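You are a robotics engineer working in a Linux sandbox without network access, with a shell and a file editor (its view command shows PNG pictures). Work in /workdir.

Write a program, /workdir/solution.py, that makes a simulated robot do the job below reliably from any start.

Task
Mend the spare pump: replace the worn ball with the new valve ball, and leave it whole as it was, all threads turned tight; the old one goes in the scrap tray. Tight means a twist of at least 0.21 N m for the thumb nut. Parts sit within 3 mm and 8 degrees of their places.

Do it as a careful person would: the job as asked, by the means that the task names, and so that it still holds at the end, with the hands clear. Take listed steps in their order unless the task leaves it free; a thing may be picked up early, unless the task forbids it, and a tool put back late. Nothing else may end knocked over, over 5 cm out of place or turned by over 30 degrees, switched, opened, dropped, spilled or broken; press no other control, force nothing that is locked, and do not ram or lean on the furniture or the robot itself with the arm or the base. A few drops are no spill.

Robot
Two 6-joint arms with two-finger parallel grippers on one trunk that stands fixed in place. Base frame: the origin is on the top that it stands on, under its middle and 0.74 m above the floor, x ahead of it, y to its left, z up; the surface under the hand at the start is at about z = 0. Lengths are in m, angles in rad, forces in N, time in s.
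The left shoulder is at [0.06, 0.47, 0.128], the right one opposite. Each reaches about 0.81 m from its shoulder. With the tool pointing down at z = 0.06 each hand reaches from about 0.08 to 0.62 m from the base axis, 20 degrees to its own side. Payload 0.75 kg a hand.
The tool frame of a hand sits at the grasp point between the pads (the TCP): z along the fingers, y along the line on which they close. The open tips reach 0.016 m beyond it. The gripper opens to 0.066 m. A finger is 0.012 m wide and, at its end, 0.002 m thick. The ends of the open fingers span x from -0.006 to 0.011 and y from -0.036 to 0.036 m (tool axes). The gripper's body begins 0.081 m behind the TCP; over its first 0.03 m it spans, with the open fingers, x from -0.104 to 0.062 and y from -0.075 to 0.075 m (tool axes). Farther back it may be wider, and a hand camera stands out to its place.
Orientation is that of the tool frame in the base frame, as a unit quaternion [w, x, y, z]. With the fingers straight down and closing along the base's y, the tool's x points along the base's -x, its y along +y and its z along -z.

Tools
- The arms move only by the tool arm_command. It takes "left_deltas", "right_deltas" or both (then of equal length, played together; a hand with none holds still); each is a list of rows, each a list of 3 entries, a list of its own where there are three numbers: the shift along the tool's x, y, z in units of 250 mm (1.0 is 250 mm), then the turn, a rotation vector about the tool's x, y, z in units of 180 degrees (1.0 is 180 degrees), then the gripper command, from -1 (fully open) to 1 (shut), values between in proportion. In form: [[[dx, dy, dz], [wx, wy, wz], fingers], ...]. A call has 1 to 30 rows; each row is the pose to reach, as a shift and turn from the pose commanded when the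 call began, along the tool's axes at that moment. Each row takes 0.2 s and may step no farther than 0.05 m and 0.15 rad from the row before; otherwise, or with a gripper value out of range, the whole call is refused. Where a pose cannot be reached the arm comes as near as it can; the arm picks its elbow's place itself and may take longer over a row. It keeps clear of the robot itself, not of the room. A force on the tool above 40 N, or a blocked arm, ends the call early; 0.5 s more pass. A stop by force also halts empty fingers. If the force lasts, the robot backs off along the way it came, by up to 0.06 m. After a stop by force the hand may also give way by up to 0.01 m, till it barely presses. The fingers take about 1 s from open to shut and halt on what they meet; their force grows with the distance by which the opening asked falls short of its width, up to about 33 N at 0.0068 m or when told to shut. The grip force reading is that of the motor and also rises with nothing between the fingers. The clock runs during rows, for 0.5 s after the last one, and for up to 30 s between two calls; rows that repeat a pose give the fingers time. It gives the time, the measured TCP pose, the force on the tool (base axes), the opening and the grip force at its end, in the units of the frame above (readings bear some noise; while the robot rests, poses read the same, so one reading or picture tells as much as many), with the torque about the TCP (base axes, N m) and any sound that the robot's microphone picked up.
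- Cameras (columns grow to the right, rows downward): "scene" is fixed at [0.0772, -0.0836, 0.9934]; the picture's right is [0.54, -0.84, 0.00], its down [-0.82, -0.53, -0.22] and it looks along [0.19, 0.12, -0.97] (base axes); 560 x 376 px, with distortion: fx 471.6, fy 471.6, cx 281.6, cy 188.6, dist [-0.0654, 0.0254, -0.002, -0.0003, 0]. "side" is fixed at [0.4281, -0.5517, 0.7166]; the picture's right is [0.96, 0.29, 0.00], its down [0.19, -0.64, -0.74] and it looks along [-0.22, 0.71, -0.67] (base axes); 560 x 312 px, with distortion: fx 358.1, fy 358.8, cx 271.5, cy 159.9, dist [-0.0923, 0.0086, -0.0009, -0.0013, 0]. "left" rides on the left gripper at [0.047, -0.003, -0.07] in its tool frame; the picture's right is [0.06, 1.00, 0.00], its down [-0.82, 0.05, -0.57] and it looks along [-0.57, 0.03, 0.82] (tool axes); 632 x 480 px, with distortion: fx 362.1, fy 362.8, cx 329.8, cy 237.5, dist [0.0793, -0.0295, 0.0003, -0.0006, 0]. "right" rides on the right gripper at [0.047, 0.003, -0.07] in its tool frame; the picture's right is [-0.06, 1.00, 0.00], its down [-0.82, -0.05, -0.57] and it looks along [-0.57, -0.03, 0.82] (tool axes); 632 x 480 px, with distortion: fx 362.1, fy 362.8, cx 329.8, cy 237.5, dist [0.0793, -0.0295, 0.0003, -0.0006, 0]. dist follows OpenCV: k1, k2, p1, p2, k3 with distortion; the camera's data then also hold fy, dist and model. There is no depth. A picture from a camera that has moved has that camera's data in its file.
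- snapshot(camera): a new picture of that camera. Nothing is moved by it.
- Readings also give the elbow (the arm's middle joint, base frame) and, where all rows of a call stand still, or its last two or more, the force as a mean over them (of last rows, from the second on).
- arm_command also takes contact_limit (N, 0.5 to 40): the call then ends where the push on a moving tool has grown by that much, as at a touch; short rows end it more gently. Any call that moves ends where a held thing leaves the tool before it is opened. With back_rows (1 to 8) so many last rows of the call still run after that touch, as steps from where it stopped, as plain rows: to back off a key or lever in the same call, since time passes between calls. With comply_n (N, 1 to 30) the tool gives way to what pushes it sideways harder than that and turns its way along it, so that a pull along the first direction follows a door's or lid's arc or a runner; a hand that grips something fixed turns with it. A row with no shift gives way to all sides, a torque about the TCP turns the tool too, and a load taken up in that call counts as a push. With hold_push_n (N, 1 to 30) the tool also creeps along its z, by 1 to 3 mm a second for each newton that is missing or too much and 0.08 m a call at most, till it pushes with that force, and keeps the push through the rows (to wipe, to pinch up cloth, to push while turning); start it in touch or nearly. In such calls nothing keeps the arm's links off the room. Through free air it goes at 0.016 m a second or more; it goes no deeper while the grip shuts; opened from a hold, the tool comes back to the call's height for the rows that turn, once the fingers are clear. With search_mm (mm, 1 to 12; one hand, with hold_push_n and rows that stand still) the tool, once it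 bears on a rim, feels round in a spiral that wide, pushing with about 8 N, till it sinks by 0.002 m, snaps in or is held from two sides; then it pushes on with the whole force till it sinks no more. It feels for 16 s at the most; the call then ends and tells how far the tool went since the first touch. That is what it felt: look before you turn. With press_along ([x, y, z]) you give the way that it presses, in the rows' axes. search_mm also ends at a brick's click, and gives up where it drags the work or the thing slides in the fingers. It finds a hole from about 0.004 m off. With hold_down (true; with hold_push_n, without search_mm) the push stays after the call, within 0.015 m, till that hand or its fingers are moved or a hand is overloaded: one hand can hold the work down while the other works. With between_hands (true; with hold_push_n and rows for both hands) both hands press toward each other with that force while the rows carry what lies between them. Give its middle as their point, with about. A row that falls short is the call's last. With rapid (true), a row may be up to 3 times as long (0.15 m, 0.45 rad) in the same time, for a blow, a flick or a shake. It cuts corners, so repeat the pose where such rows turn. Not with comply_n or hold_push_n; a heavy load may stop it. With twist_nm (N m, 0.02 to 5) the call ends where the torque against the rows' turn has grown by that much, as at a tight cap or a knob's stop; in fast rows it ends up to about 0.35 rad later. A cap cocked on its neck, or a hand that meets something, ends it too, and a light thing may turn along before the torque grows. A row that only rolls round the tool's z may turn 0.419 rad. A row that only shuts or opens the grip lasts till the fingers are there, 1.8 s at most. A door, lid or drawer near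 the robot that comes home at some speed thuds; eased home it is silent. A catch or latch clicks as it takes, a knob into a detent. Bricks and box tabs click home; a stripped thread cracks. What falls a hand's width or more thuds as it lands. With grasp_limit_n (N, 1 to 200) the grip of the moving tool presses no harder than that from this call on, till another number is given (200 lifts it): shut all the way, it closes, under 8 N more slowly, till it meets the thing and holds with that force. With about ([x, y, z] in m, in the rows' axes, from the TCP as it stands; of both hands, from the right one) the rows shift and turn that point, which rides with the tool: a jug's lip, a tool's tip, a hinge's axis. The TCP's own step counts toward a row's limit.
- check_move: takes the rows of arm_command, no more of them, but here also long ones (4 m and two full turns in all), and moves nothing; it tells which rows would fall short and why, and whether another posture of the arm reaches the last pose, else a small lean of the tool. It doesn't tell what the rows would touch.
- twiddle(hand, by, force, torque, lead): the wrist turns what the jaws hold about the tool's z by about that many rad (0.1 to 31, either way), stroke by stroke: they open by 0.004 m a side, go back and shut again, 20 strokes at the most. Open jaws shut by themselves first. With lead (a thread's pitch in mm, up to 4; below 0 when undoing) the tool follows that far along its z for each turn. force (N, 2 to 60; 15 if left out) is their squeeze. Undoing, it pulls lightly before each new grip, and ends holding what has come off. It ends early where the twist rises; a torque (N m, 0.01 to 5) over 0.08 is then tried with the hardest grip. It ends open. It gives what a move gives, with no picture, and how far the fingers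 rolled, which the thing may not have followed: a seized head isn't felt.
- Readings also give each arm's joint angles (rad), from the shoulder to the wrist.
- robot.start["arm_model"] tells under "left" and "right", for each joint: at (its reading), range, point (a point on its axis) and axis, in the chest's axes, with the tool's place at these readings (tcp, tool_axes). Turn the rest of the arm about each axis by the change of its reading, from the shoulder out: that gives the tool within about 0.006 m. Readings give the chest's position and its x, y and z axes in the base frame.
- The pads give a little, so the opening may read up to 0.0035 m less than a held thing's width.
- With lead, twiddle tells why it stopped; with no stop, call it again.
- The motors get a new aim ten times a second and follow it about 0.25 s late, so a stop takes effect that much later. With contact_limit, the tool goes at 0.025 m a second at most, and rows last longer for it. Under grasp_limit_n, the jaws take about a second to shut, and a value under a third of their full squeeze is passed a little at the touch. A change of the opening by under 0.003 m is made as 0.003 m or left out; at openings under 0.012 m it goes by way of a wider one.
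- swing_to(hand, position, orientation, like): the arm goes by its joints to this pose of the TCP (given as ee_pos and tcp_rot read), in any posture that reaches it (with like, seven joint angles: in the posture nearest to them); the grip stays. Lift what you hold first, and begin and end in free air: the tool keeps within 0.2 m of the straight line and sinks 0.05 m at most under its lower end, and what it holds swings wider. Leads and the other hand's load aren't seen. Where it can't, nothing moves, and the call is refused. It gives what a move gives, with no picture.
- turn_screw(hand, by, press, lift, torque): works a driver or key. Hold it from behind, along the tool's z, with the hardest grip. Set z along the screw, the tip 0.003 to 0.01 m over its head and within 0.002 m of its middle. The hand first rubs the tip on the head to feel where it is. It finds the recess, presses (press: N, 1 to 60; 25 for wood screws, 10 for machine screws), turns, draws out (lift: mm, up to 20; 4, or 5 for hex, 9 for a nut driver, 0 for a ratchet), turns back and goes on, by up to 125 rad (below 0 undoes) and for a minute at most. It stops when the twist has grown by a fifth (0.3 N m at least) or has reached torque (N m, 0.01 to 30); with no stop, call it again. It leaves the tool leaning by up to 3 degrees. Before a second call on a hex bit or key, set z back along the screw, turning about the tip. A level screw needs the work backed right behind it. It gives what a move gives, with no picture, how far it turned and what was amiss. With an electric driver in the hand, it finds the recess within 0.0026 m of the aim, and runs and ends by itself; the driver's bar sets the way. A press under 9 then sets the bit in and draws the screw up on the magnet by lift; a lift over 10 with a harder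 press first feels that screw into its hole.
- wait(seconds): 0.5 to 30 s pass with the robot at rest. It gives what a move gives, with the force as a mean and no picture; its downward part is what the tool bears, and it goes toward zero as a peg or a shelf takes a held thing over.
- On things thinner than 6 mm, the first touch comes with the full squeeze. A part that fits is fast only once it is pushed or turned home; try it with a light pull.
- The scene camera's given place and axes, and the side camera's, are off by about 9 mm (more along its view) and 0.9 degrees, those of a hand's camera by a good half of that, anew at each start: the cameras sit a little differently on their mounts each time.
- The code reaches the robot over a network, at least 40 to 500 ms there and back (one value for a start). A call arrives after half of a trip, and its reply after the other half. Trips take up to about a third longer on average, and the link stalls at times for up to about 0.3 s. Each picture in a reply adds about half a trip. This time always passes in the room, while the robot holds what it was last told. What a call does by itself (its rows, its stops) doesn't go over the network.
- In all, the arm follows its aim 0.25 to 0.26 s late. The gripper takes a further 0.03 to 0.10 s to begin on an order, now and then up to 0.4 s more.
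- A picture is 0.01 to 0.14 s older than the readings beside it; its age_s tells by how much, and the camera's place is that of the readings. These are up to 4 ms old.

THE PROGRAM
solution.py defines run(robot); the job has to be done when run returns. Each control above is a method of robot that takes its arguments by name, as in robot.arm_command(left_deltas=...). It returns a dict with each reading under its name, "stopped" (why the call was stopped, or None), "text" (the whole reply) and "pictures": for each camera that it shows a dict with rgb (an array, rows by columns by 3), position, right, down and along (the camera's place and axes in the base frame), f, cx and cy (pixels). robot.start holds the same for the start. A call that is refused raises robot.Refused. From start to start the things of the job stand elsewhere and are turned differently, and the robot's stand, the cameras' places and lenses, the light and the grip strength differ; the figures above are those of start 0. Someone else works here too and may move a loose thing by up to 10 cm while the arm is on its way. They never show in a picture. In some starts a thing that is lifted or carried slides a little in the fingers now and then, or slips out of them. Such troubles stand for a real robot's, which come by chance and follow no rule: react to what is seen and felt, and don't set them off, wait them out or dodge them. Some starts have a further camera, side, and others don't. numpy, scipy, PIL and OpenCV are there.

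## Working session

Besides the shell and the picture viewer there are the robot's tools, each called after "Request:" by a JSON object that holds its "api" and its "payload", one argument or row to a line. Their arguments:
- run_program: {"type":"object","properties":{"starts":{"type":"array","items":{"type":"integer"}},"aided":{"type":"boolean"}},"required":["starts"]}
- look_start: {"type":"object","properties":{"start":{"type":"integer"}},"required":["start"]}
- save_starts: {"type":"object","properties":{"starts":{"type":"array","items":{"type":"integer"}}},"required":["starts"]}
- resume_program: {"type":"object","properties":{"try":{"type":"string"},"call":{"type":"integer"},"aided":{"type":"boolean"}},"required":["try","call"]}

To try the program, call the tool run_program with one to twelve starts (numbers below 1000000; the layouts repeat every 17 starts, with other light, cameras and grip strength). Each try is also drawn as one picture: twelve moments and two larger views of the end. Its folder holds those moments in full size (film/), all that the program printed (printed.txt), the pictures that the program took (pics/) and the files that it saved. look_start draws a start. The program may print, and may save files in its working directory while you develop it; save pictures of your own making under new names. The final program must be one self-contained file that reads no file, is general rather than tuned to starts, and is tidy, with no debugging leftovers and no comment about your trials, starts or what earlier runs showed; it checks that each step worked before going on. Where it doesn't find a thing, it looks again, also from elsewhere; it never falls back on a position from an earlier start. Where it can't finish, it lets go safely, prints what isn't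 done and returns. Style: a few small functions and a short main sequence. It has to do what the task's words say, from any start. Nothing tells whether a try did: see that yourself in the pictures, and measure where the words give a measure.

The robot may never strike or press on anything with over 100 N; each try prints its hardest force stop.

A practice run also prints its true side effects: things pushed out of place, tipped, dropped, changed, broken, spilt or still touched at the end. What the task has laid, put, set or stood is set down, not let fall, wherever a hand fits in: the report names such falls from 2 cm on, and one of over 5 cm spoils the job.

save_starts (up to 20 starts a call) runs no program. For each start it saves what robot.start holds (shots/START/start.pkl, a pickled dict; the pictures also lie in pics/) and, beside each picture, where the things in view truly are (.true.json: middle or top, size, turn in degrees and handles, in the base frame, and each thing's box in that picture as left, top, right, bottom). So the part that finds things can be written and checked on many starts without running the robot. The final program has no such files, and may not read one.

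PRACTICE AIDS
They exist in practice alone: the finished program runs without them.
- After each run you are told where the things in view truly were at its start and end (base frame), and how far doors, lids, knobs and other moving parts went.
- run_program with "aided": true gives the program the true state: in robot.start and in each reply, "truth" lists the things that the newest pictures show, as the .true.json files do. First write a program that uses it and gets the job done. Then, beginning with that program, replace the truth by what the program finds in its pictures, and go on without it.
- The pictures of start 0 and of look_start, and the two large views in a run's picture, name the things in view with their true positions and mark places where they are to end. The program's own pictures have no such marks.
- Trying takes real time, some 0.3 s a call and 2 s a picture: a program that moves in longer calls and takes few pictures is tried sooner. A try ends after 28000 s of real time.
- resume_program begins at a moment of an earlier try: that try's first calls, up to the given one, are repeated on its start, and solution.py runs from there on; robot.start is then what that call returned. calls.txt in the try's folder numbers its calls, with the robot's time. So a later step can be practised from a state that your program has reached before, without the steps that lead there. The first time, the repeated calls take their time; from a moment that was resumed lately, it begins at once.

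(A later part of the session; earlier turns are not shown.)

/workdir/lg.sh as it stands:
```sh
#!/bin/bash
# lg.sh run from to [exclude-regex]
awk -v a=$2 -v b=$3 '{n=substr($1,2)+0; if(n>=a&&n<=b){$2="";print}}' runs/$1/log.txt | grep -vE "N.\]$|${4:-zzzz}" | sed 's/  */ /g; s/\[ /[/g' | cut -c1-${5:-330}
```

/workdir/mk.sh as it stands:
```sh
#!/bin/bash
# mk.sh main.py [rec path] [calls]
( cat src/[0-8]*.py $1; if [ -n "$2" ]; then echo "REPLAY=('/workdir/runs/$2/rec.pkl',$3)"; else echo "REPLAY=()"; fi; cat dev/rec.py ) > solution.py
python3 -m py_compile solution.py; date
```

View /workdir/shots/1005/pics/000_scene.png

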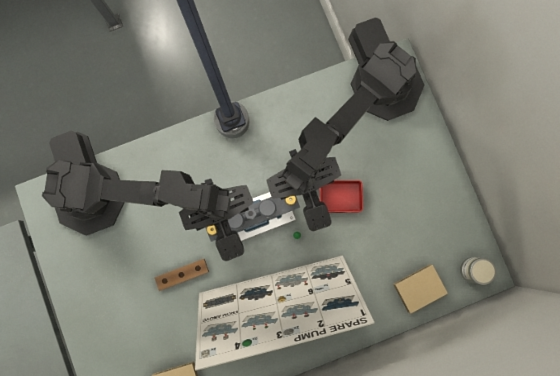

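Request:
{"api": "run_program", "payload": {
  "starts": [254,255,256,257,258,259,260,261,262,263,264,265]
}}

```text
start 254: the program ran to its end; ended at 894 s after 654 calls; force stops 0; side effects: none; picture: runs/039_start254/film.png
truly, at the start (base frame, m): valve ball middle [0.267, -0.15, 0.011], turned -164.0 degrees; manifold middle [0.185, -0.04, 0.122], turned -90.0 degrees; thumb nut middle [0.185, 0.07, 0.11], turned -90.0 degrees; thumb nut middle [0.185, -0.15, 0.11], turned -90.0 degrees; pump scrap top [0.214, 0.192, 0.004], turned -21.0 degrees; leaflet middle [0.487, -0.096, 0.133], turned -94.0 degrees; ball rest middle [0.265, -0.29, 0.006], turned -90.0 degrees; scrap tray middle [0.214, 0.192, 0.015], turned -21.0 degrees; sealed spares carton middle [0.545, -0.405, 0.015], turned -94.0 degrees
truly, at the end (base frame, m): manifold middle [0.186, -0.041, 0.122], turned -90.0 degrees; thumb nut middle [0.185, 0.07, 0.11], turned 95.0 degrees; thumb nut middle [0.185, -0.15, 0.11], turned -99.0 degrees; worn ball middle [0.209, 0.194, 0.015], turned 51.0 degrees; pump scrap top [0.214, 0.192, 0.004], turned -21.0 degrees; ball rest middle [0.265, -0.29, 0.006], turned -90.0 degrees; scrap tray middle [0.214, 0.192, 0.015], turned -21.0 degrees; sealed spares carton middle [0.545, -0.405, 0.015], turned -94.0 degrees; sealed lacquer tin middle [0.555, 0.49, 0.039], turned -45.0 degrees; sealed spares carton middle [0.545, 0.325, 0.015], turned -84.0 degrees; painted swatch middle [0.565, -0.56, 0.009], turned -120.0 degrees; leaflet middle [0.487, -0.096, 0.133], turned -94.0 degrees
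Mishap: the left nut slipped out of the fingers.
Mishap: the left nut is not where it was put.
The pump is mended.
wall 1371 cpu 91 13:30:46

start 255: the program ran to its end; ended at 814 s after 629 calls; force stops 0; side effects: none; picture: runs/039_start255/film.png
truly, at the start (base frame, m): valve ball middle [0.373, 0.061, 0.011], turned 163.0 degrees; manifold middle [0.285, 0.01, 0.122], turned -90.0 degrees; thumb nut middle [0.285, 0.12, 0.11], turned -90.0 degrees; thumb nut middle [0.285, -0.1, 0.11], turned -90.0 degrees; pump scrap top [0.26, 0.187, 0.004], turned -161.0 degrees; scrap tray middle [0.26, 0.187, 0.015], turned -161.0 degrees; ball rest middle [0.365, -0.24, 0.006], turned -90.0 degrees; leaflet middle [0.586, 0.027, 0.133], turned -83.0 degrees
truly, at the end (base frame, m): valve ball middle [0.286, -0.035, 0.108], turned -108.0 degrees; manifold middle [0.285, 0.009, 0.122], turned -90.0 degrees; thumb nut middle [0.285, 0.12, 0.11], turned -169.0 degrees; thumb nut middle [0.285, -0.1, 0.11], turned -154.0 degrees; worn ball middle [0.258, 0.183, 0.015], turned -87.0 degrees; pump scrap top [0.26, 0.185, 0.004], turned -161.0 degrees; ball rest middle [0.365, -0.24, 0.006], turned -90.0 degrees; scrap tray middle [0.26, 0.185, 0.015], turned -161.0 degrees; sealed spares carton middle [0.645, -0.355, 0.015], turned -94.0 degrees; sealed spares carton middle [0.645, 0.375, 0.015], turned -84.0 degrees
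The pump is mended.
wall 1270 cpu 65 13:27:58

start 256: the program ran to its end; ended at 779 s after 571 calls; force stops 0; side effects: none; picture: runs/039_start256/film.png
truly, at the start (base frame, m): valve ball middle [0.384, -0.111, 0.011], turned 86.0 degrees; manifold middle [0.285, -0.04, 0.122], turned -90.0 degrees; thumb nut middle [0.285, 0.07, 0.11], turned -90.0 degrees; thumb nut middle [0.285, -0.15, 0.11], turned -90.0 degrees; pump scrap top [0.372, 0.185, 0.004], turned -109.0 degrees; scrap tray middle [0.372, 0.185, 0.015], turned -109.0 degrees; ball rest middle [0.365, -0.29, 0.006], turned -90.0 degrees; leaflet middle [0.595, -0.002, 0.133], turned -83.0 degrees
truly, at the end (base frame, m): valve ball middle [0.284, -0.085, 0.108], turned 7.0 degrees; manifold middle [0.284, -0.039, 0.122], turned -90.0 degrees; thumb nut middle [0.285, 0.07, 0.11], turned -161.0 degrees; thumb nut middle [0.285, -0.15, 0.11], turned -113.0 degrees; worn ball middle [0.371, 0.192, 0.015], turned 97.0 degrees; pump scrap top [0.373, 0.185, 0.004], turned -109.0 degrees; ball rest middle [0.365, -0.29, 0.006], turned -90.0 degrees; scrap tray middle [0.373, 0.185, 0.015], turned -109.0 degrees; sealed spares carton middle [0.645, -0.405, 0.015], turned -94.0 degrees; sealed lacquer tin middle [0.655, 0.49, 0.039], turned -45.0 degrees
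The pump is mended.
wall 1204 cpu 52 13:27:18

start 257: the program ran to its end; ended at 920 s after 629 calls; force stops 0; side effects: none; picture: runs/039_start257/film.png
truly, at the start (base frame, m): valve ball middle [0.379, 0.056, 0.011], turned -167.0 degrees; manifold middle [0.285, -0.04, 0.122], turned -90.0 degrees; thumb nut middle [0.285, 0.07, 0.11], turned -90.0 degrees; thumb nut middle [0.285, -0.15, 0.11], turned -90.0 degrees; pump scrap top [0.321, 0.213, 0.004], turned 69.0 degrees; scrap tray middle [0.321, 0.213, 0.015], turned 69.0 degrees; leaflet middle [0.55, -0.064, 0.133], turned -97.0 degrees; ball rest middle [0.365, -0.29, 0.006], turned -90.0 degrees
truly, at the end (base frame, m): manifold middle [0.284, -0.041, 0.122], turned -90.0 degrees; thumb nut middle [0.285, 0.07, 0.11], turned -145.0 degrees; thumb nut middle [0.285, -0.15, 0.11], turned -22.0 degrees; worn ball middle [0.326, 0.215, 0.015], turned 175.0 degrees; pump scrap top [0.322, 0.212, 0.004], turned 69.0 degrees; ball rest middle [0.365, -0.29, 0.006], turned -90.0 degrees; scrap tray middle [0.322, 0.212, 0.015], turned 69.0 degrees; sealed spares carton middle [0.645, -0.405, 0.015], turned -94.0 degrees; sealed lacquer tin middle [0.655, 0.49, 0.039], turned -45.0 degrees
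Mishap: the fingers did not get hold of the worn ball.
Mishap: the manifold slipped out of the fingers.
The pump is mended.
wall 1361 cpu 82 13:29:30

start 258: the program ran to its end; ended at 911 s after 597 calls; force stops 0; side effects: none; picture: runs/039_start258/film.png
truly, at the start (base frame, m): valve ball middle [0.195, -0.158, 0.011], turned -2.0 degrees; manifold middle [0.285, -0.04, 0.122], turned -90.0 degrees; thumb nut middle [0.285, 0.07, 0.11], turned -90.0 degrees; thumb nut middle [0.285, -0.15, 0.11], turned -90.0 degrees; pump scrap top [0.32, 0.238, 0.004], turned -71.0 degrees; scrap tray middle [0.32, 0.238, 0.015], turned -71.0 degrees; ball rest middle [0.365, -0.29, 0.006], turned -90.0 degrees; leaflet middle [0.603, -0.008, 0.133], turned -85.0 degrees
truly, at the end (base frame, m): valve ball middle [0.285, -0.085, 0.108], turned -72.0 degrees; manifold middle [0.285, -0.041, 0.122], turned -90.0 degrees; thumb nut middle [0.285, 0.07, 0.11], turned -141.0 degrees; thumb nut middle [0.285, -0.15, 0.11], turned -114.0 degrees; worn ball middle [0.324, 0.238, 0.015], turned 127.0 degrees; pump scrap top [0.321, 0.238, 0.004], turned -71.0 degrees; ball rest middle [0.365, -0.29, 0.006], turned -90.0 degrees; scrap tray middle [0.321, 0.238, 0.015], turned -71.0 degrees; sealed spares carton middle [0.645, -0.405, 0.015], turned -94.0 degrees; sealed lacquer tin middle [0.655, 0.49, 0.039], turned -45.0 degrees
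The pump is mended.
wall 1335 cpu 54 13:30:12

start 259: the program ran to its end; ended at 731 s after 587 calls; force stops 0; side effects: none; picture: runs/039_start259/film.png
truly, at the start (base frame, m): valve ball middle [0.393, 0.041, 0.011], turned 95.0 degrees; manifold middle [0.235, 0.01, 0.122], turned -90.0 degrees; thumb nut middle [0.235, 0.12, 0.11], turned -90.0 degrees; thumb nut middle [0.235, -0.1, 0.11], turned -90.0 degrees; pump scrap top [0.293, 0.223, 0.004], turned -62.0 degrees; scrap tray middle [0.293, 0.223, 0.015], turned -62.0 degrees; ball rest middle [0.315, -0.24, 0.006], turned -90.0 degrees; leaflet middle [0.536, 0.063, 0.133], turned -90.0 degrees
truly, at the end (base frame, m): valve ball middle [0.235, -0.035, 0.108], turned 106.0 degrees; manifold middle [0.235, 0.011, 0.122], turned -90.0 degrees; thumb nut middle [0.235, 0.12, 0.11], turned -142.0 degrees; thumb nut middle [0.235, -0.1, 0.11], turned -104.0 degrees; worn ball middle [0.297, 0.23, 0.015], turned 17.0 degrees; pump scrap top [0.294, 0.223, 0.004], turned -62.0 degrees; ball rest middle [0.315, -0.24, 0.006], turned -90.0 degrees; scrap tray middle [0.294, 0.223, 0.015], turned -62.0 degrees; sealed spares carton middle [0.595, 0.375, 0.015], turned -84.0 degrees; sealed spares carton middle [0.595, -0.355, 0.015], turned -94.0 degrees; sealed lacquer tin middle [0.605, 0.54, 0.039], turned -45.0 degrees; painted swatch middle [0.615, -0.51, 0.009], turned -120.0 degrees
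The pump is mended.
wall 1164 cpu 51 13:26:12

start 260: the program ran to its end; ended at 840 s after 591 calls; force stops 0; side effects: none; picture: runs/039_start260/film.png
truly, at the start (base frame, m): valve ball middle [0.137, -0.198, 0.011], turned -30.0 degrees; manifold middle [0.185, 0.06, 0.122], turned -90.0 degrees; thumb nut middle [0.185, 0.17, 0.11], turned -90.0 degrees; thumb nut middle [0.185, -0.05, 0.11], turned -90.0 degrees; pump scrap top [0.313, 0.113, 0.004], turned 19.0 degrees; scrap tray middle [0.313, 0.113, 0.015], turned 19.0 degrees; ball rest middle [0.265, -0.19, 0.006], turned -90.0 degrees; leaflet middle [0.517, 0.08, 0.133], turned -94.0 degrees
truly, at the end (base frame, m): valve ball middle [0.186, 0.015, 0.108], turned 50.0 degrees; manifold middle [0.186, 0.06, 0.122], turned -90.0 degrees; thumb nut middle [0.185, 0.17, 0.11], turned -146.0 degrees; thumb nut middle [0.185, -0.05, 0.11], turned -109.0 degrees; worn ball middle [0.314, 0.113, 0.015], turned -101.0 degrees; pump scrap top [0.313, 0.113, 0.004], turned 19.0 degrees; ball rest middle [0.265, -0.19, 0.006], turned -90.0 degrees; sealed spares carton middle [0.545, 0.425, 0.015], turned -84.0 degrees; sealed spares carton middle [0.545, -0.305, 0.015], turned -94.0 degrees; painted swatch middle [0.565, -0.46, 0.009], turned -120.0 degrees; sealed lacquer tin middle [0.555, 0.59, 0.039], turned -45.0 degrees; scrap tray middle [0.313, 0.113, 0.015], turned 19.0 degrees; sealed lacquer tin middle [0.555, -0.69, 0.039], turned -113.0 degrees
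The pump is mended.
wall 1253 cpu 52 13:28:11

start 261: the program ran to its end; ended at 811 s after 605 calls; force stops 0; side effects: none; picture: runs/039_start261/film.png
truly, at the start (base frame, m): valve ball middle [0.38, -0.078, 0.011], turned -170.0 degrees; manifold middle [0.235, 0.01, 0.122], turned -90.0 degrees; thumb nut middle [0.235, 0.12, 0.11], turned -90.0 degrees; thumb nut middle [0.235, -0.1, 0.11], turned -90.0 degrees; pump scrap top [0.324, 0.236, 0.004], turned 66.0 degrees; scrap tray middle [0.324, 0.236, 0.015], turned 66.0 degrees; leaflet middle [0.53, 0.008, 0.133], turned -94.0 degrees; ball rest middle [0.315, -0.24, 0.006], turned -90.0 degrees
truly, at the end (base frame, m): valve ball middle [0.235, -0.035, 0.108], turned 174.0 degrees; manifold middle [0.236, 0.011, 0.122], turned -90.0 degrees; thumb nut middle [0.235, 0.12, 0.11], turned -62.0 degrees; thumb nut middle [0.235, -0.1, 0.11], turned -105.0 degrees; worn ball middle [0.33, 0.244, 0.015], turned -43.0 degrees; pump scrap top [0.325, 0.235, 0.004], turned 66.0 degrees; ball rest middle [0.315, -0.24, 0.006], turned -90.0 degrees; scrap tray middle [0.325, 0.235, 0.015], turned 66.0 degrees; sealed spares carton middle [0.595, 0.375, 0.015], turned -84.0 degrees; sealed spares carton middle [0.595, -0.355, 0.015], turned -94.0 degrees; sealed lacquer tin middle [0.605, 0.54, 0.039], turned -45.0 degrees; painted swatch middle [0.615, -0.51, 0.009], turned -120.0 degrees
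The pump is mended.
wall 1250 cpu 72 13:28:07

start 262: the program ran to its end; ended at 851 s after 602 calls; force stops 0; side effects: none; picture: runs/039_start262/film.png
truly, at the start (base frame, m): valve ball middle [0.472, -0.304, 0.011], turned -47.0 degrees; manifold middle [0.285, -0.04, 0.122], turned -90.0 degrees; thumb nut middle [0.285, 0.07, 0.11], turned -90.0 degrees; thumb nut middle [0.285, -0.15, 0.11], turned -90.0 degrees; pump scrap top [0.282, 0.188, 0.004], turned -118.0 degrees; ball rest middle [0.365, -0.29, 0.006], turned -90.0 degrees; sealed lacquer tin middle [0.655, 0.49, 0.039], turned -45.0 degrees; sealed spares carton middle [0.645, 0.325, 0.015], turned -84.0 degrees; leaflet middle [0.575, -0.008, 0.133], turned -96.0 degrees; scrap tray middle [0.282, 0.188, 0.015], turned -118.0 degrees
truly, at the end (base frame, m): valve ball middle [0.285, -0.085, 0.108], turned 28.0 degrees; manifold middle [0.285, -0.041, 0.122], turned -90.0 degrees; thumb nut middle [0.285, 0.07, 0.11], turned -158.0 degrees; thumb nut middle [0.285, -0.15, 0.11], turned -123.0 degrees; worn ball middle [0.279, 0.188, 0.015], turned 104.0 degrees; pump scrap top [0.282, 0.187, 0.004], turned -118.0 degrees; ball rest middle [0.365, -0.29, 0.006], turned -90.0 degrees; scrap tray middle [0.282, 0.187, 0.015], turned -118.0 degrees; sealed spares carton middle [0.645, -0.405, 0.015], turned -94.0 degrees; sealed lacquer tin middle [0.655, 0.49, 0.039], turned -45.0 degrees
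The pump is mended.
wall 1264 cpu 55 13:28:21

start 263: the program ran to its end; ended at 762 s after 592 calls; force stops 0; side effects: none; picture: runs/039_start263/film.png
truly, at the start (base frame, m): valve ball middle [0.36, 0.009, 0.011], turned -64.0 degrees; manifold middle [0.235, 0.01, 0.122], turned -90.0 degrees; thumb nut middle [0.235, 0.12, 0.11], turned -90.0 degrees; thumb nut middle [0.235, -0.1, 0.11], turned -90.0 degrees; pump scrap top [0.271, 0.222, 0.004], turned 19.0 degrees; scrap tray middle [0.271, 0.222, 0.015], turned 19.0 degrees; leaflet middle [0.541, -0.01, 0.133], turned -79.0 degrees; ball rest middle [0.315, -0.24, 0.006], turned -90.0 degrees; sealed spares carton middle [0.595, -0.355, 0.015], turned -94.0 degrees; painted swatch middle [0.615, -0.51, 0.009], turned -120.0 degrees
truly, at the end (base frame, m): valve ball middle [0.235, -0.034, 0.108], turned -83.0 degrees; manifold middle [0.235, 0.01, 0.122], turned -90.0 degrees; thumb nut middle [0.235, 0.12, 0.11], turned -148.0 degrees; thumb nut middle [0.235, -0.1, 0.11], turned -106.0 degrees; worn ball middle [0.271, 0.226, 0.015], turned -55.0 degrees; pump scrap top [0.271, 0.222, 0.004], turned 19.0 degrees; ball rest middle [0.315, -0.24, 0.006], turned -90.0 degrees; scrap tray middle [0.271, 0.222, 0.015], turned 19.0 degrees; sealed spares carton middle [0.595, -0.355, 0.015], turned -94.0 degrees; sealed spares carton middle [0.595, 0.375, 0.015], turned -84.0 degrees; sealed lacquer tin middle [0.605, 0.54, 0.039], turned -45.0 degrees; painted swatch middle [0.615, -0.51, 0.009], turned -120.0 degrees
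The pump is mended.
wall 1186 cpu 50 13:27:34

start 264: the program ran to its end; ended at 1030 s after 587 calls; force stops 0; side effects: none; picture: runs/039_start264/film.png
truly, at the start (base frame, m): valve ball middle [0.326, -0.143, 0.011], turned -38.0 degrees; manifold middle [0.185, 0.06, 0.122], turned -90.0 degrees; thumb nut middle [0.185, 0.17, 0.11], turned -90.0 degrees; thumb nut middle [0.185, -0.05, 0.11], turned -90.0 degrees; pump scrap top [0.325, 0.072, 0.004], turned -65.0 degrees; leaflet middle [0.515, 0.088, 0.133], turned -89.0 degrees; scrap tray middle [0.325, 0.072, 0.015], turned -65.0 degrees; ball rest middle [0.265, -0.19, 0.006], turned -90.0 degrees; sealed spares carton middle [0.545, 0.425, 0.015], turned -84.0 degrees; sealed spares carton middle [0.545, -0.305, 0.015], turned -94.0 degrees
truly, at the end (base frame, m): valve ball middle [0.185, 0.016, 0.108], turned 21.0 degrees; manifold middle [0.185, 0.061, 0.122], turned -90.0 degrees; thumb nut middle [0.185, 0.17, 0.11], turned -172.0 degrees; thumb nut middle [0.185, -0.05, 0.11], turned 170.0 degrees; worn ball middle [0.324, 0.074, 0.015], turned -6.0 degrees; pump scrap top [0.326, 0.071, 0.004], turned -65.0 degrees; ball rest middle [0.265, -0.19, 0.006], turned -90.0 degrees; sealed spares carton middle [0.545, 0.425, 0.015], turned -84.0 degrees; sealed spares carton middle [0.545, -0.305, 0.015], turned -94.0 degrees; painted swatch middle [0.565, -0.46, 0.009], turned -120.0 degrees; sealed lacquer tin middle [0.555, 0.59, 0.039], turned -45.0 degrees; scrap tray middle [0.326, 0.071, 0.015], turned -65.0 degrees; sealed lacquer tin middle [0.555, -0.69, 0.039], turned -113.0 degrees
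The pump is mended.
wall 1431 cpu 58 13:30:39

start 265: the program ran to its end; ended at 758 s after 585 calls; force stops 0; side effects: none; picture: runs/039_start265/film.png
truly, at the start (base frame, m): valve ball middle [0.447, -0.164, 0.011], turned 161.0 degrees; manifold middle [0.285, -0.04, 0.122], turned -90.0 degrees; thumb nut middle [0.285, 0.07, 0.11], turned -90.0 degrees; thumb nut middle [0.285, -0.15, 0.11], turned -90.0 degrees; pump scrap top [0.392, 0.197, 0.004], turned -147.0 degrees; scrap tray middle [0.392, 0.197, 0.015], turned -147.0 degrees; ball rest middle [0.365, -0.29, 0.006], turned -90.0 degrees; leaflet middle [0.6, -0.042, 0.133], turned -87.0 degrees
truly, at the end (base frame, m): valve ball middle [0.285, -0.085, 0.108], turned 132.0 degrees; manifold middle [0.284, -0.039, 0.122], turned -90.0 degrees; thumb nut middle [0.285, 0.07, 0.11], turned -141.0 degrees; thumb nut middle [0.285, -0.15, 0.11], turned -110.0 degrees; worn ball middle [0.394, 0.199, 0.015], turned 63.0 degrees; pump scrap top [0.393, 0.196, 0.004], turned -147.0 degrees; ball rest middle [0.365, -0.29, 0.006], turned -90.0 degrees; scrap tray middle [0.393, 0.196, 0.015], turned -147.0 degrees; sealed spares carton middle [0.645, -0.405, 0.015], turned -94.0 degrees; sealed lacquer tin middle [0.655, 0.49, 0.039], turned -45.0 degrees
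The pump is mended.
wall 1165 cpu 51 13:27:22
```

```bash
cd /workdir; ./sm.sh runs/039*; for f in runs/039_*/log.txt; do grep "held cage" $f | tail -1 | grep -oE "yaw \S+" | cut -d' ' -f2; grep redness $f | tail -1 | cut -d' ' -f4-5; done | tr '\n' ' '
```

```text
== 039_start254 low #199/7:0.54 F 20 tight 0.39 0.41 0.44 stuck #399manifold #401manifold misses 0
   #65 heard: thud
   #65 MISHAP the left nut slipped out of the fingers
   #70 found left nut [71.1 70.7 21.5] tilt [0.1 -0. ] yaw -1.3
   #196 DROP detour 0.022617339318845183
   #371 DROP detour 0.022827565702767522
   #435 MISHAP the left nut is not where it was put
   #440 found left nut [203.6 331.7 -0.4] tilt [-5.6 2.8] yaw -1.4
   #451 hold 1.5,0.1,-0.4 1.2,5.5,-0.2 
== 039_start255 low #463/3:0.05 F 22 tight 0.39 0.43 0.43 stuck #393left #395left misses 0
   #468 found right nut [20. -173.9 0.6] tilt [-2.7 -2.2] yaw -0.8
== 039_start256 low F 20 tight 0.39 0.41 0.45 stuck #362manifold #364manifold misses 0
== 039_start257 low #524/29:0.62 #528/29:0.64 #533/29:0.63 F 20 tight 0.4 0.44 0.41 stuck #539right #541right misses 0
   #232 MISHAP the fingers did not get hold of the worn ball
   #360 heard: thud
   #360 MISHAP the manifold slipped out of the fingers
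   #365 found manifold [-177.7 -154.6 0.2] tilt [0.3 0.2] yaw 38.6
== 039_start258 low F 18 tight 0.38 0.45 0.43 stuck #416left #418left misses 0
== 039_start259 low F 21 tight 0.37 0.38 0.44 stuck misses 0
== 039_start260 low F 21 tight 0.47 0.37 0.44 stuck misses 0
   #196 DROP detour 0.01944750218958992
   #284 DROP detour 0.02055129516193041
== 039_start261 low #351/19:0.58 F 18 tight 0.38 0.4 0.38 stuck #413left #415left misses 0
   #67 hold 0.9,0.2,6.4 -0.7,3.4,0.0 
== 039_start262 low F 20 tight 0.42 0.38 0.37 stuck #406left #408left #506right #508right misses 0
== 039_start263 low F 20 tight 0.4 0.44 0.42 stuck #408left #410left misses 0
== 039_start264 low F 22 tight 0.43 0.37 0.4 stuck misses 0
   #197 DROP detour 0.012016054994206982
   #288 DROP detour 0.0036127974202437643
   #335 hold -0.4,-0.4,5.3 0.5,-0.3,-1.5 
== 039_start265 low F 17 tight 0.38 0.41 0.42 stuck misses 0
-0.1 [-0.4986  0.1 [-0.6097  0.1 [-0.6216  -0.0 [-0.6891  0.0 [-0.5745  -0.1 [-0.5648  -0.1 [-0.5975  -0.2 [-0.6359  0.0 [-0.5873  -0.0 [-0.5811  -0.5 [-0.5648  0.3 [-0.6198  
```

```bash
cd /workdir && ./sm.sh runs/030* runs/031* | grep -E "^==|detour" | sed 's/low.*stuck/stuck/; s/misses.*//' | tr '\n' ' '; echo; ./lg.sh 039_start257 221 245 " fit " 130; echo; ./lg.sh 039_start263 388 409 " fit " 130
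```

```text
== 030_start17 stuck #514right #516right  == 030_start220 stuck  == 030_start221 stuck #498right #500right  == 030_start222 stuck  == 030_start223 stuck #422left #424left #526right #528right  == 030_start224 stuck  == 030_start225 stuck #378manifold #380manifold #382manifold #383manifold  == 030_start226 stuck #374manifold #376manifold     #131 DROP detour -0.018666880602729207    #294 DROP detour 0.009881874232820376    #481 DROP detour 0.01171527797955909    #497 DROP detour 0.01793852662907255 == 030_start227 stuck #359manifold #361manifold #399left #401left  == 030_start228 stuck  == 030_start229 stuck #278new #280new #282new #283new #301new #303new  == 030_start230 stuck #405left #407left     #198 DROP detour 0.020484320618933648    #292 DROP detour 0.003387369922866014 == 031_start229 stuck  == 031_start231 stuck  == 031_start232 stuck     #123 DROP detour 0.003787700971534358    #126 DROP detour 0.0020202208061236293    #135 DROP detour 0.002984362967482612    #138 DROP detour 0.0019237586170698373 == 031_start233 stuck #328cage #330cage     #166 DROP detour 0.023946948154848224    #351 DROP detour 0.024227564548249755 == 031_start234 stuck #411left #413left  == 031_start235 stuck  == 031_start236 stuck     #209 DROP detour 0.01977308381228951    #252 DROP detour 0.022286349201437718    #303 DROP detour -0.013479816452738179 == 031_start237 stuck #438manifold #440manifold #442manifold     #193 DROP detour -0.0020968840795255947    #232 DROP detour 0.0076220595587417166    #409 DROP detour 0.007880718899369404 == 031_start238 stuck  == 031_start239 stuck #427manifold #429manifold #431manifold #493manifold #495manifold  == 031_start240 stuck #384manifold #386manifold  == 031_start241 stuck #377manifold #379manifold #381manifold #409manifold #411manifold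 #413manifold #465manifold #467manifold  
#221 err left 1.4,-5.1,2.0 4.4,0.9,-4.7
#221 spot worn ball [-0.7 -45. 108.8] tilt [0. 0.] yaw -0.0
#221 settle 5.7,-5.1,-11.9 -0.6,-0.1,0.2 l z149.2 lag -1,2,-3 f -0,-2,2 tq 0.02 w 36.2
#222 settle 2.7,-3.4,3.5 -1.4,-0.4,0.0 l z133.8 lag -2,4,-9 f -2,6,0 tq 0.02 w 36.2
#223 settle 0.6,-0.3,1.3 -0.7,-0.6,-0.1 l z136.0 lag -3,4,-9 f -3,5,-0 tq 0.0 w 36.2
#223 settle 4.0,-3.8,-9.7 -0.7,-0.6,-0.1 l z136.0 lag -3,4,-9 f -3,5,-0 tq 0.0 w 36.2
#224 settle 1.5,-0.4,-3.1 -0.4,-0.3,0.1 l z129.4 lag -3,3,-8 f -2,6,-1 tq 0.04 w 36.2
#224 settle 3.8,-2.7,-10.4 -0.4,-0.3,0.1 l z129.4 lag -3,3,-8 f -2,6,-1 tq 0.04 w 36.2
#225 settle 0.4,-0.6,-1.6 -0.4,-0.5,0.0 l z120.6 lag -3,3,-9 f -1,4,-0 tq 0.02 w 36.2
#226 settle -0.8,1.6,-1.7 0.1,-0.1,0.1 l z120.7 lag -2,1,-7 f 0,1,1 tq -0.03 w 36.2
#227 settle -0.8,1.3,1.0 0.1,-0.1,0.2 l z118.0 lag -1,0,-9 f 1,-2,2 tq -0.04 w 36.2
#228 settle -2.0,0.1,2.4 -0.1,0.1,-0.2 l z116.6 lag 1,1,-11 f 1,-2,0 tq 0.0 w 36.2
#229 settle -0.9,0.4,2.6 -0.1,0.1,-0.2 l z116.4 lag 1,0,-13 f 1,-1,0 tq 0.02 w 36.2
#230 settle 0.5,-0.1,3.2 -0.4,0.1,-0.3 l z115.8 lag 0,0,-16 f 1,-2,0 tq -0.03 w 36.2
#232 grip l z115.1 lag 0,1,-19 f 1,-2,2 tq 0.01 w 24.8
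#232 MISHAP the fingers did not get hold of the worn ball
#237 plan worn ball left 11.2 [-23. 6. 143.]
#239 err left 0.3,-6.7,-5.0 4.6,0.6,-4.8
#239 spot worn ball [-0.5 -45.8 108.2] tilt [0. 0.] yaw 0.0
#241 err left 0.7,-6.8,-4.3 4.7,0.5,-5.0
#241 spot worn ball [-0.5 -45.7 109.1] tilt [0. 0.] yaw 0.0
#241 settle -1.7,-9.0,-5.3 -1.1,-0.2,0.3 l z142.9 lag -0,4,-8 f -4,4,-2 tq -0.02 w 36.8
#242 settle 0.2,-2.7,-0.8 -0.9,-0.3,-0.1 l z138.4 lag -1,5,-8 f -3,6,-1 tq -0.07 w 36.8
#243 settle 0.1,0.2,-0.5 -0.6,-0.2,-0.1 l z138.1 lag -1,4,-9 f -3,6,-1 tq 0.02 w 36.8
#243 settle -1.2,-4.5,-11.5 -0.6,-0.2,-0.1 l z138.1 lag -1,4,-9 f -3,6,-1 tq 0.02 w 36.8
#244 settle -1.2,-0.0,-4.9 -0.2,0.1,0.2 l z131.5 lag 0,3,-6 f -1,2,1 tq -0.01 w 36.8
#244 settle -2.1,-3.1,-12.2 -0.2,0.1,0.2 l z131.5 lag 0,3,-6 f -1,2,1 tq -0.01 w 36.8
#245 settle -1.6,-0.1,-5.5 0.2,0.2,-0.0 l z124.8 lag 2,2,-3 f -0,-2,2 tq -0.02 w 36.8

#388 settle 0.5,-0.3,-2.9 -0.1,0.2,-0.2 l z32.4 lag -1,1,1 f 0,-0,1 tq 0.05 w 40.3
#389 settle 0.3,-0.0,-0.7 -0.1,0.2,-0.0 l z30.2 lag -1,0,1 f -0,-0,2 tq -0.02 w 40.3
#390 flip 0.93 0.0
#390 spot left nut [61.9 367.4 2.8] tilt [0.8 0.4] yaw -119.1
#391 grip l z29.7 lag -2,0,1 f 1,0,5 tq 0.03 w 26.8
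#392 hold -0.0,-0.2,0.1 0.2,0.1,-0.0 [-0.0126 0.0111 -0.9999 -0.0004 -0.0002 0.027 ]
#392 plan left nut left 6.4 [-1. -1. -12.]
#392 carry left nut [0.03 0.181 0.168]
#394 hold -0.1,-0.2,-0.1 0.4,-0.3,-0.0 [-0.0071 0.0177 -0.9998 -0.0005 -0.0004 0.0269]
#394 err left -0.4,0.8,1.6 -1.7,1.4,-1.6
#396 lower -0.1,1.0,-5.4 0.1,-0.0,0.1 l z160.3 lag 1,-0,-4 f 1,-1,1 tq 0.0 w 26.8
#397 lower 0.1,0.0,-3.5 -0.0,-0.0,0.2 l z158.4 lag 1,-0,-3 f 0,-1,1 tq -0.01 w 26.8
#398 lower 0.1,0.6,-1.8 0.1,-0.0,0.3 l z156.7 lag 0,-1,-2 f 0,-0,1 tq 0.01 w 26.8
#399 lower 0.5,-0.2,1.8 0.1,-0.0,0.2 l z153.1 lag 0,-0,-2 f 0,-1,1 tq 0.03 w 26.8
#400 hold 0.1,0.1,-0.1 -0.2,-0.0,0.0 [-0.0068 0.0147 -0.9999 -0.0004 -0.0003 0.0268]
#400 err left -0.7,0.9,1.4 -1.6,1.5,-1.5
#400 held left nut [-0.4 110.6 126.1] tilt [-0.2 -0.1] yaw -165.2
#402 lower 0.2,-0.2,-5.4 0.1,0.2,-0.3 l z151.2 lag -1,0,-1 f -1,0,0 tq -0.01 w 26.8
#403 lower 0.0,0.3,-1.7 -0.3,0.1,0.1 l z147.5 lag -1,-0,-2 f -0,-0,2 tq 0.01 w 26.8
#404 lower 0.1,-0.0,1.5 -0.3,0.1,0.1 l z144.3 lag -1,0,-2 f 0,-1,1 tq 0.0 w 26.8
#405 hold -0.0,0.1,0.0 -0.1,-0.0,0.0 [-0.0066 0.0123 -0.9999 -0.0004 -0.0002 0.0268]
#405 err left -0.8,0.9,1.4 -1.6,1.4,-1.4
#405 held left nut [-0.2 110.1 117.5] tilt [-0.2 -0.2] yaw -165.0
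#406 lower 1.2,0.7,-16.7 0.0,0.0,0.0 l z141.5 lag -2,-1,-2 f -0,0,2 tq 0.04 w 26.8
#407 lower -0.1,0.1,-15.4 0.1,0.1,0.0 l z140.2 lag -1,-1,-0 f -1,1,9 tq 0.0 w 26.8
#408 hold 0.4,0.1,-0.0 -0.2,1.4,0.0 [-0.0306 0.0096 -0.9995 -0. -0.0002 0.0268]
#408 stuck left nut [0. 110.3 113.4] tilt [0.1 -1.3] yaw -165.0
#409 arm_command ['the left tool went since the first touch: [-0.0001, 0.0008, -0.0069]', 'stopped in row 5 (left hand): it sank a
```

```bash
cd /workdir && cp -r src src_039 && cat dev/m1.py dev/drop.py > dev/tmp.py && echo "DROP.update(p=0.7, who=['ball', 'cage', 'manifold'])" >> dev/tmp.py; ./mk.sh dev/tmp.py
```

```text
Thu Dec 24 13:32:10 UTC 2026
```

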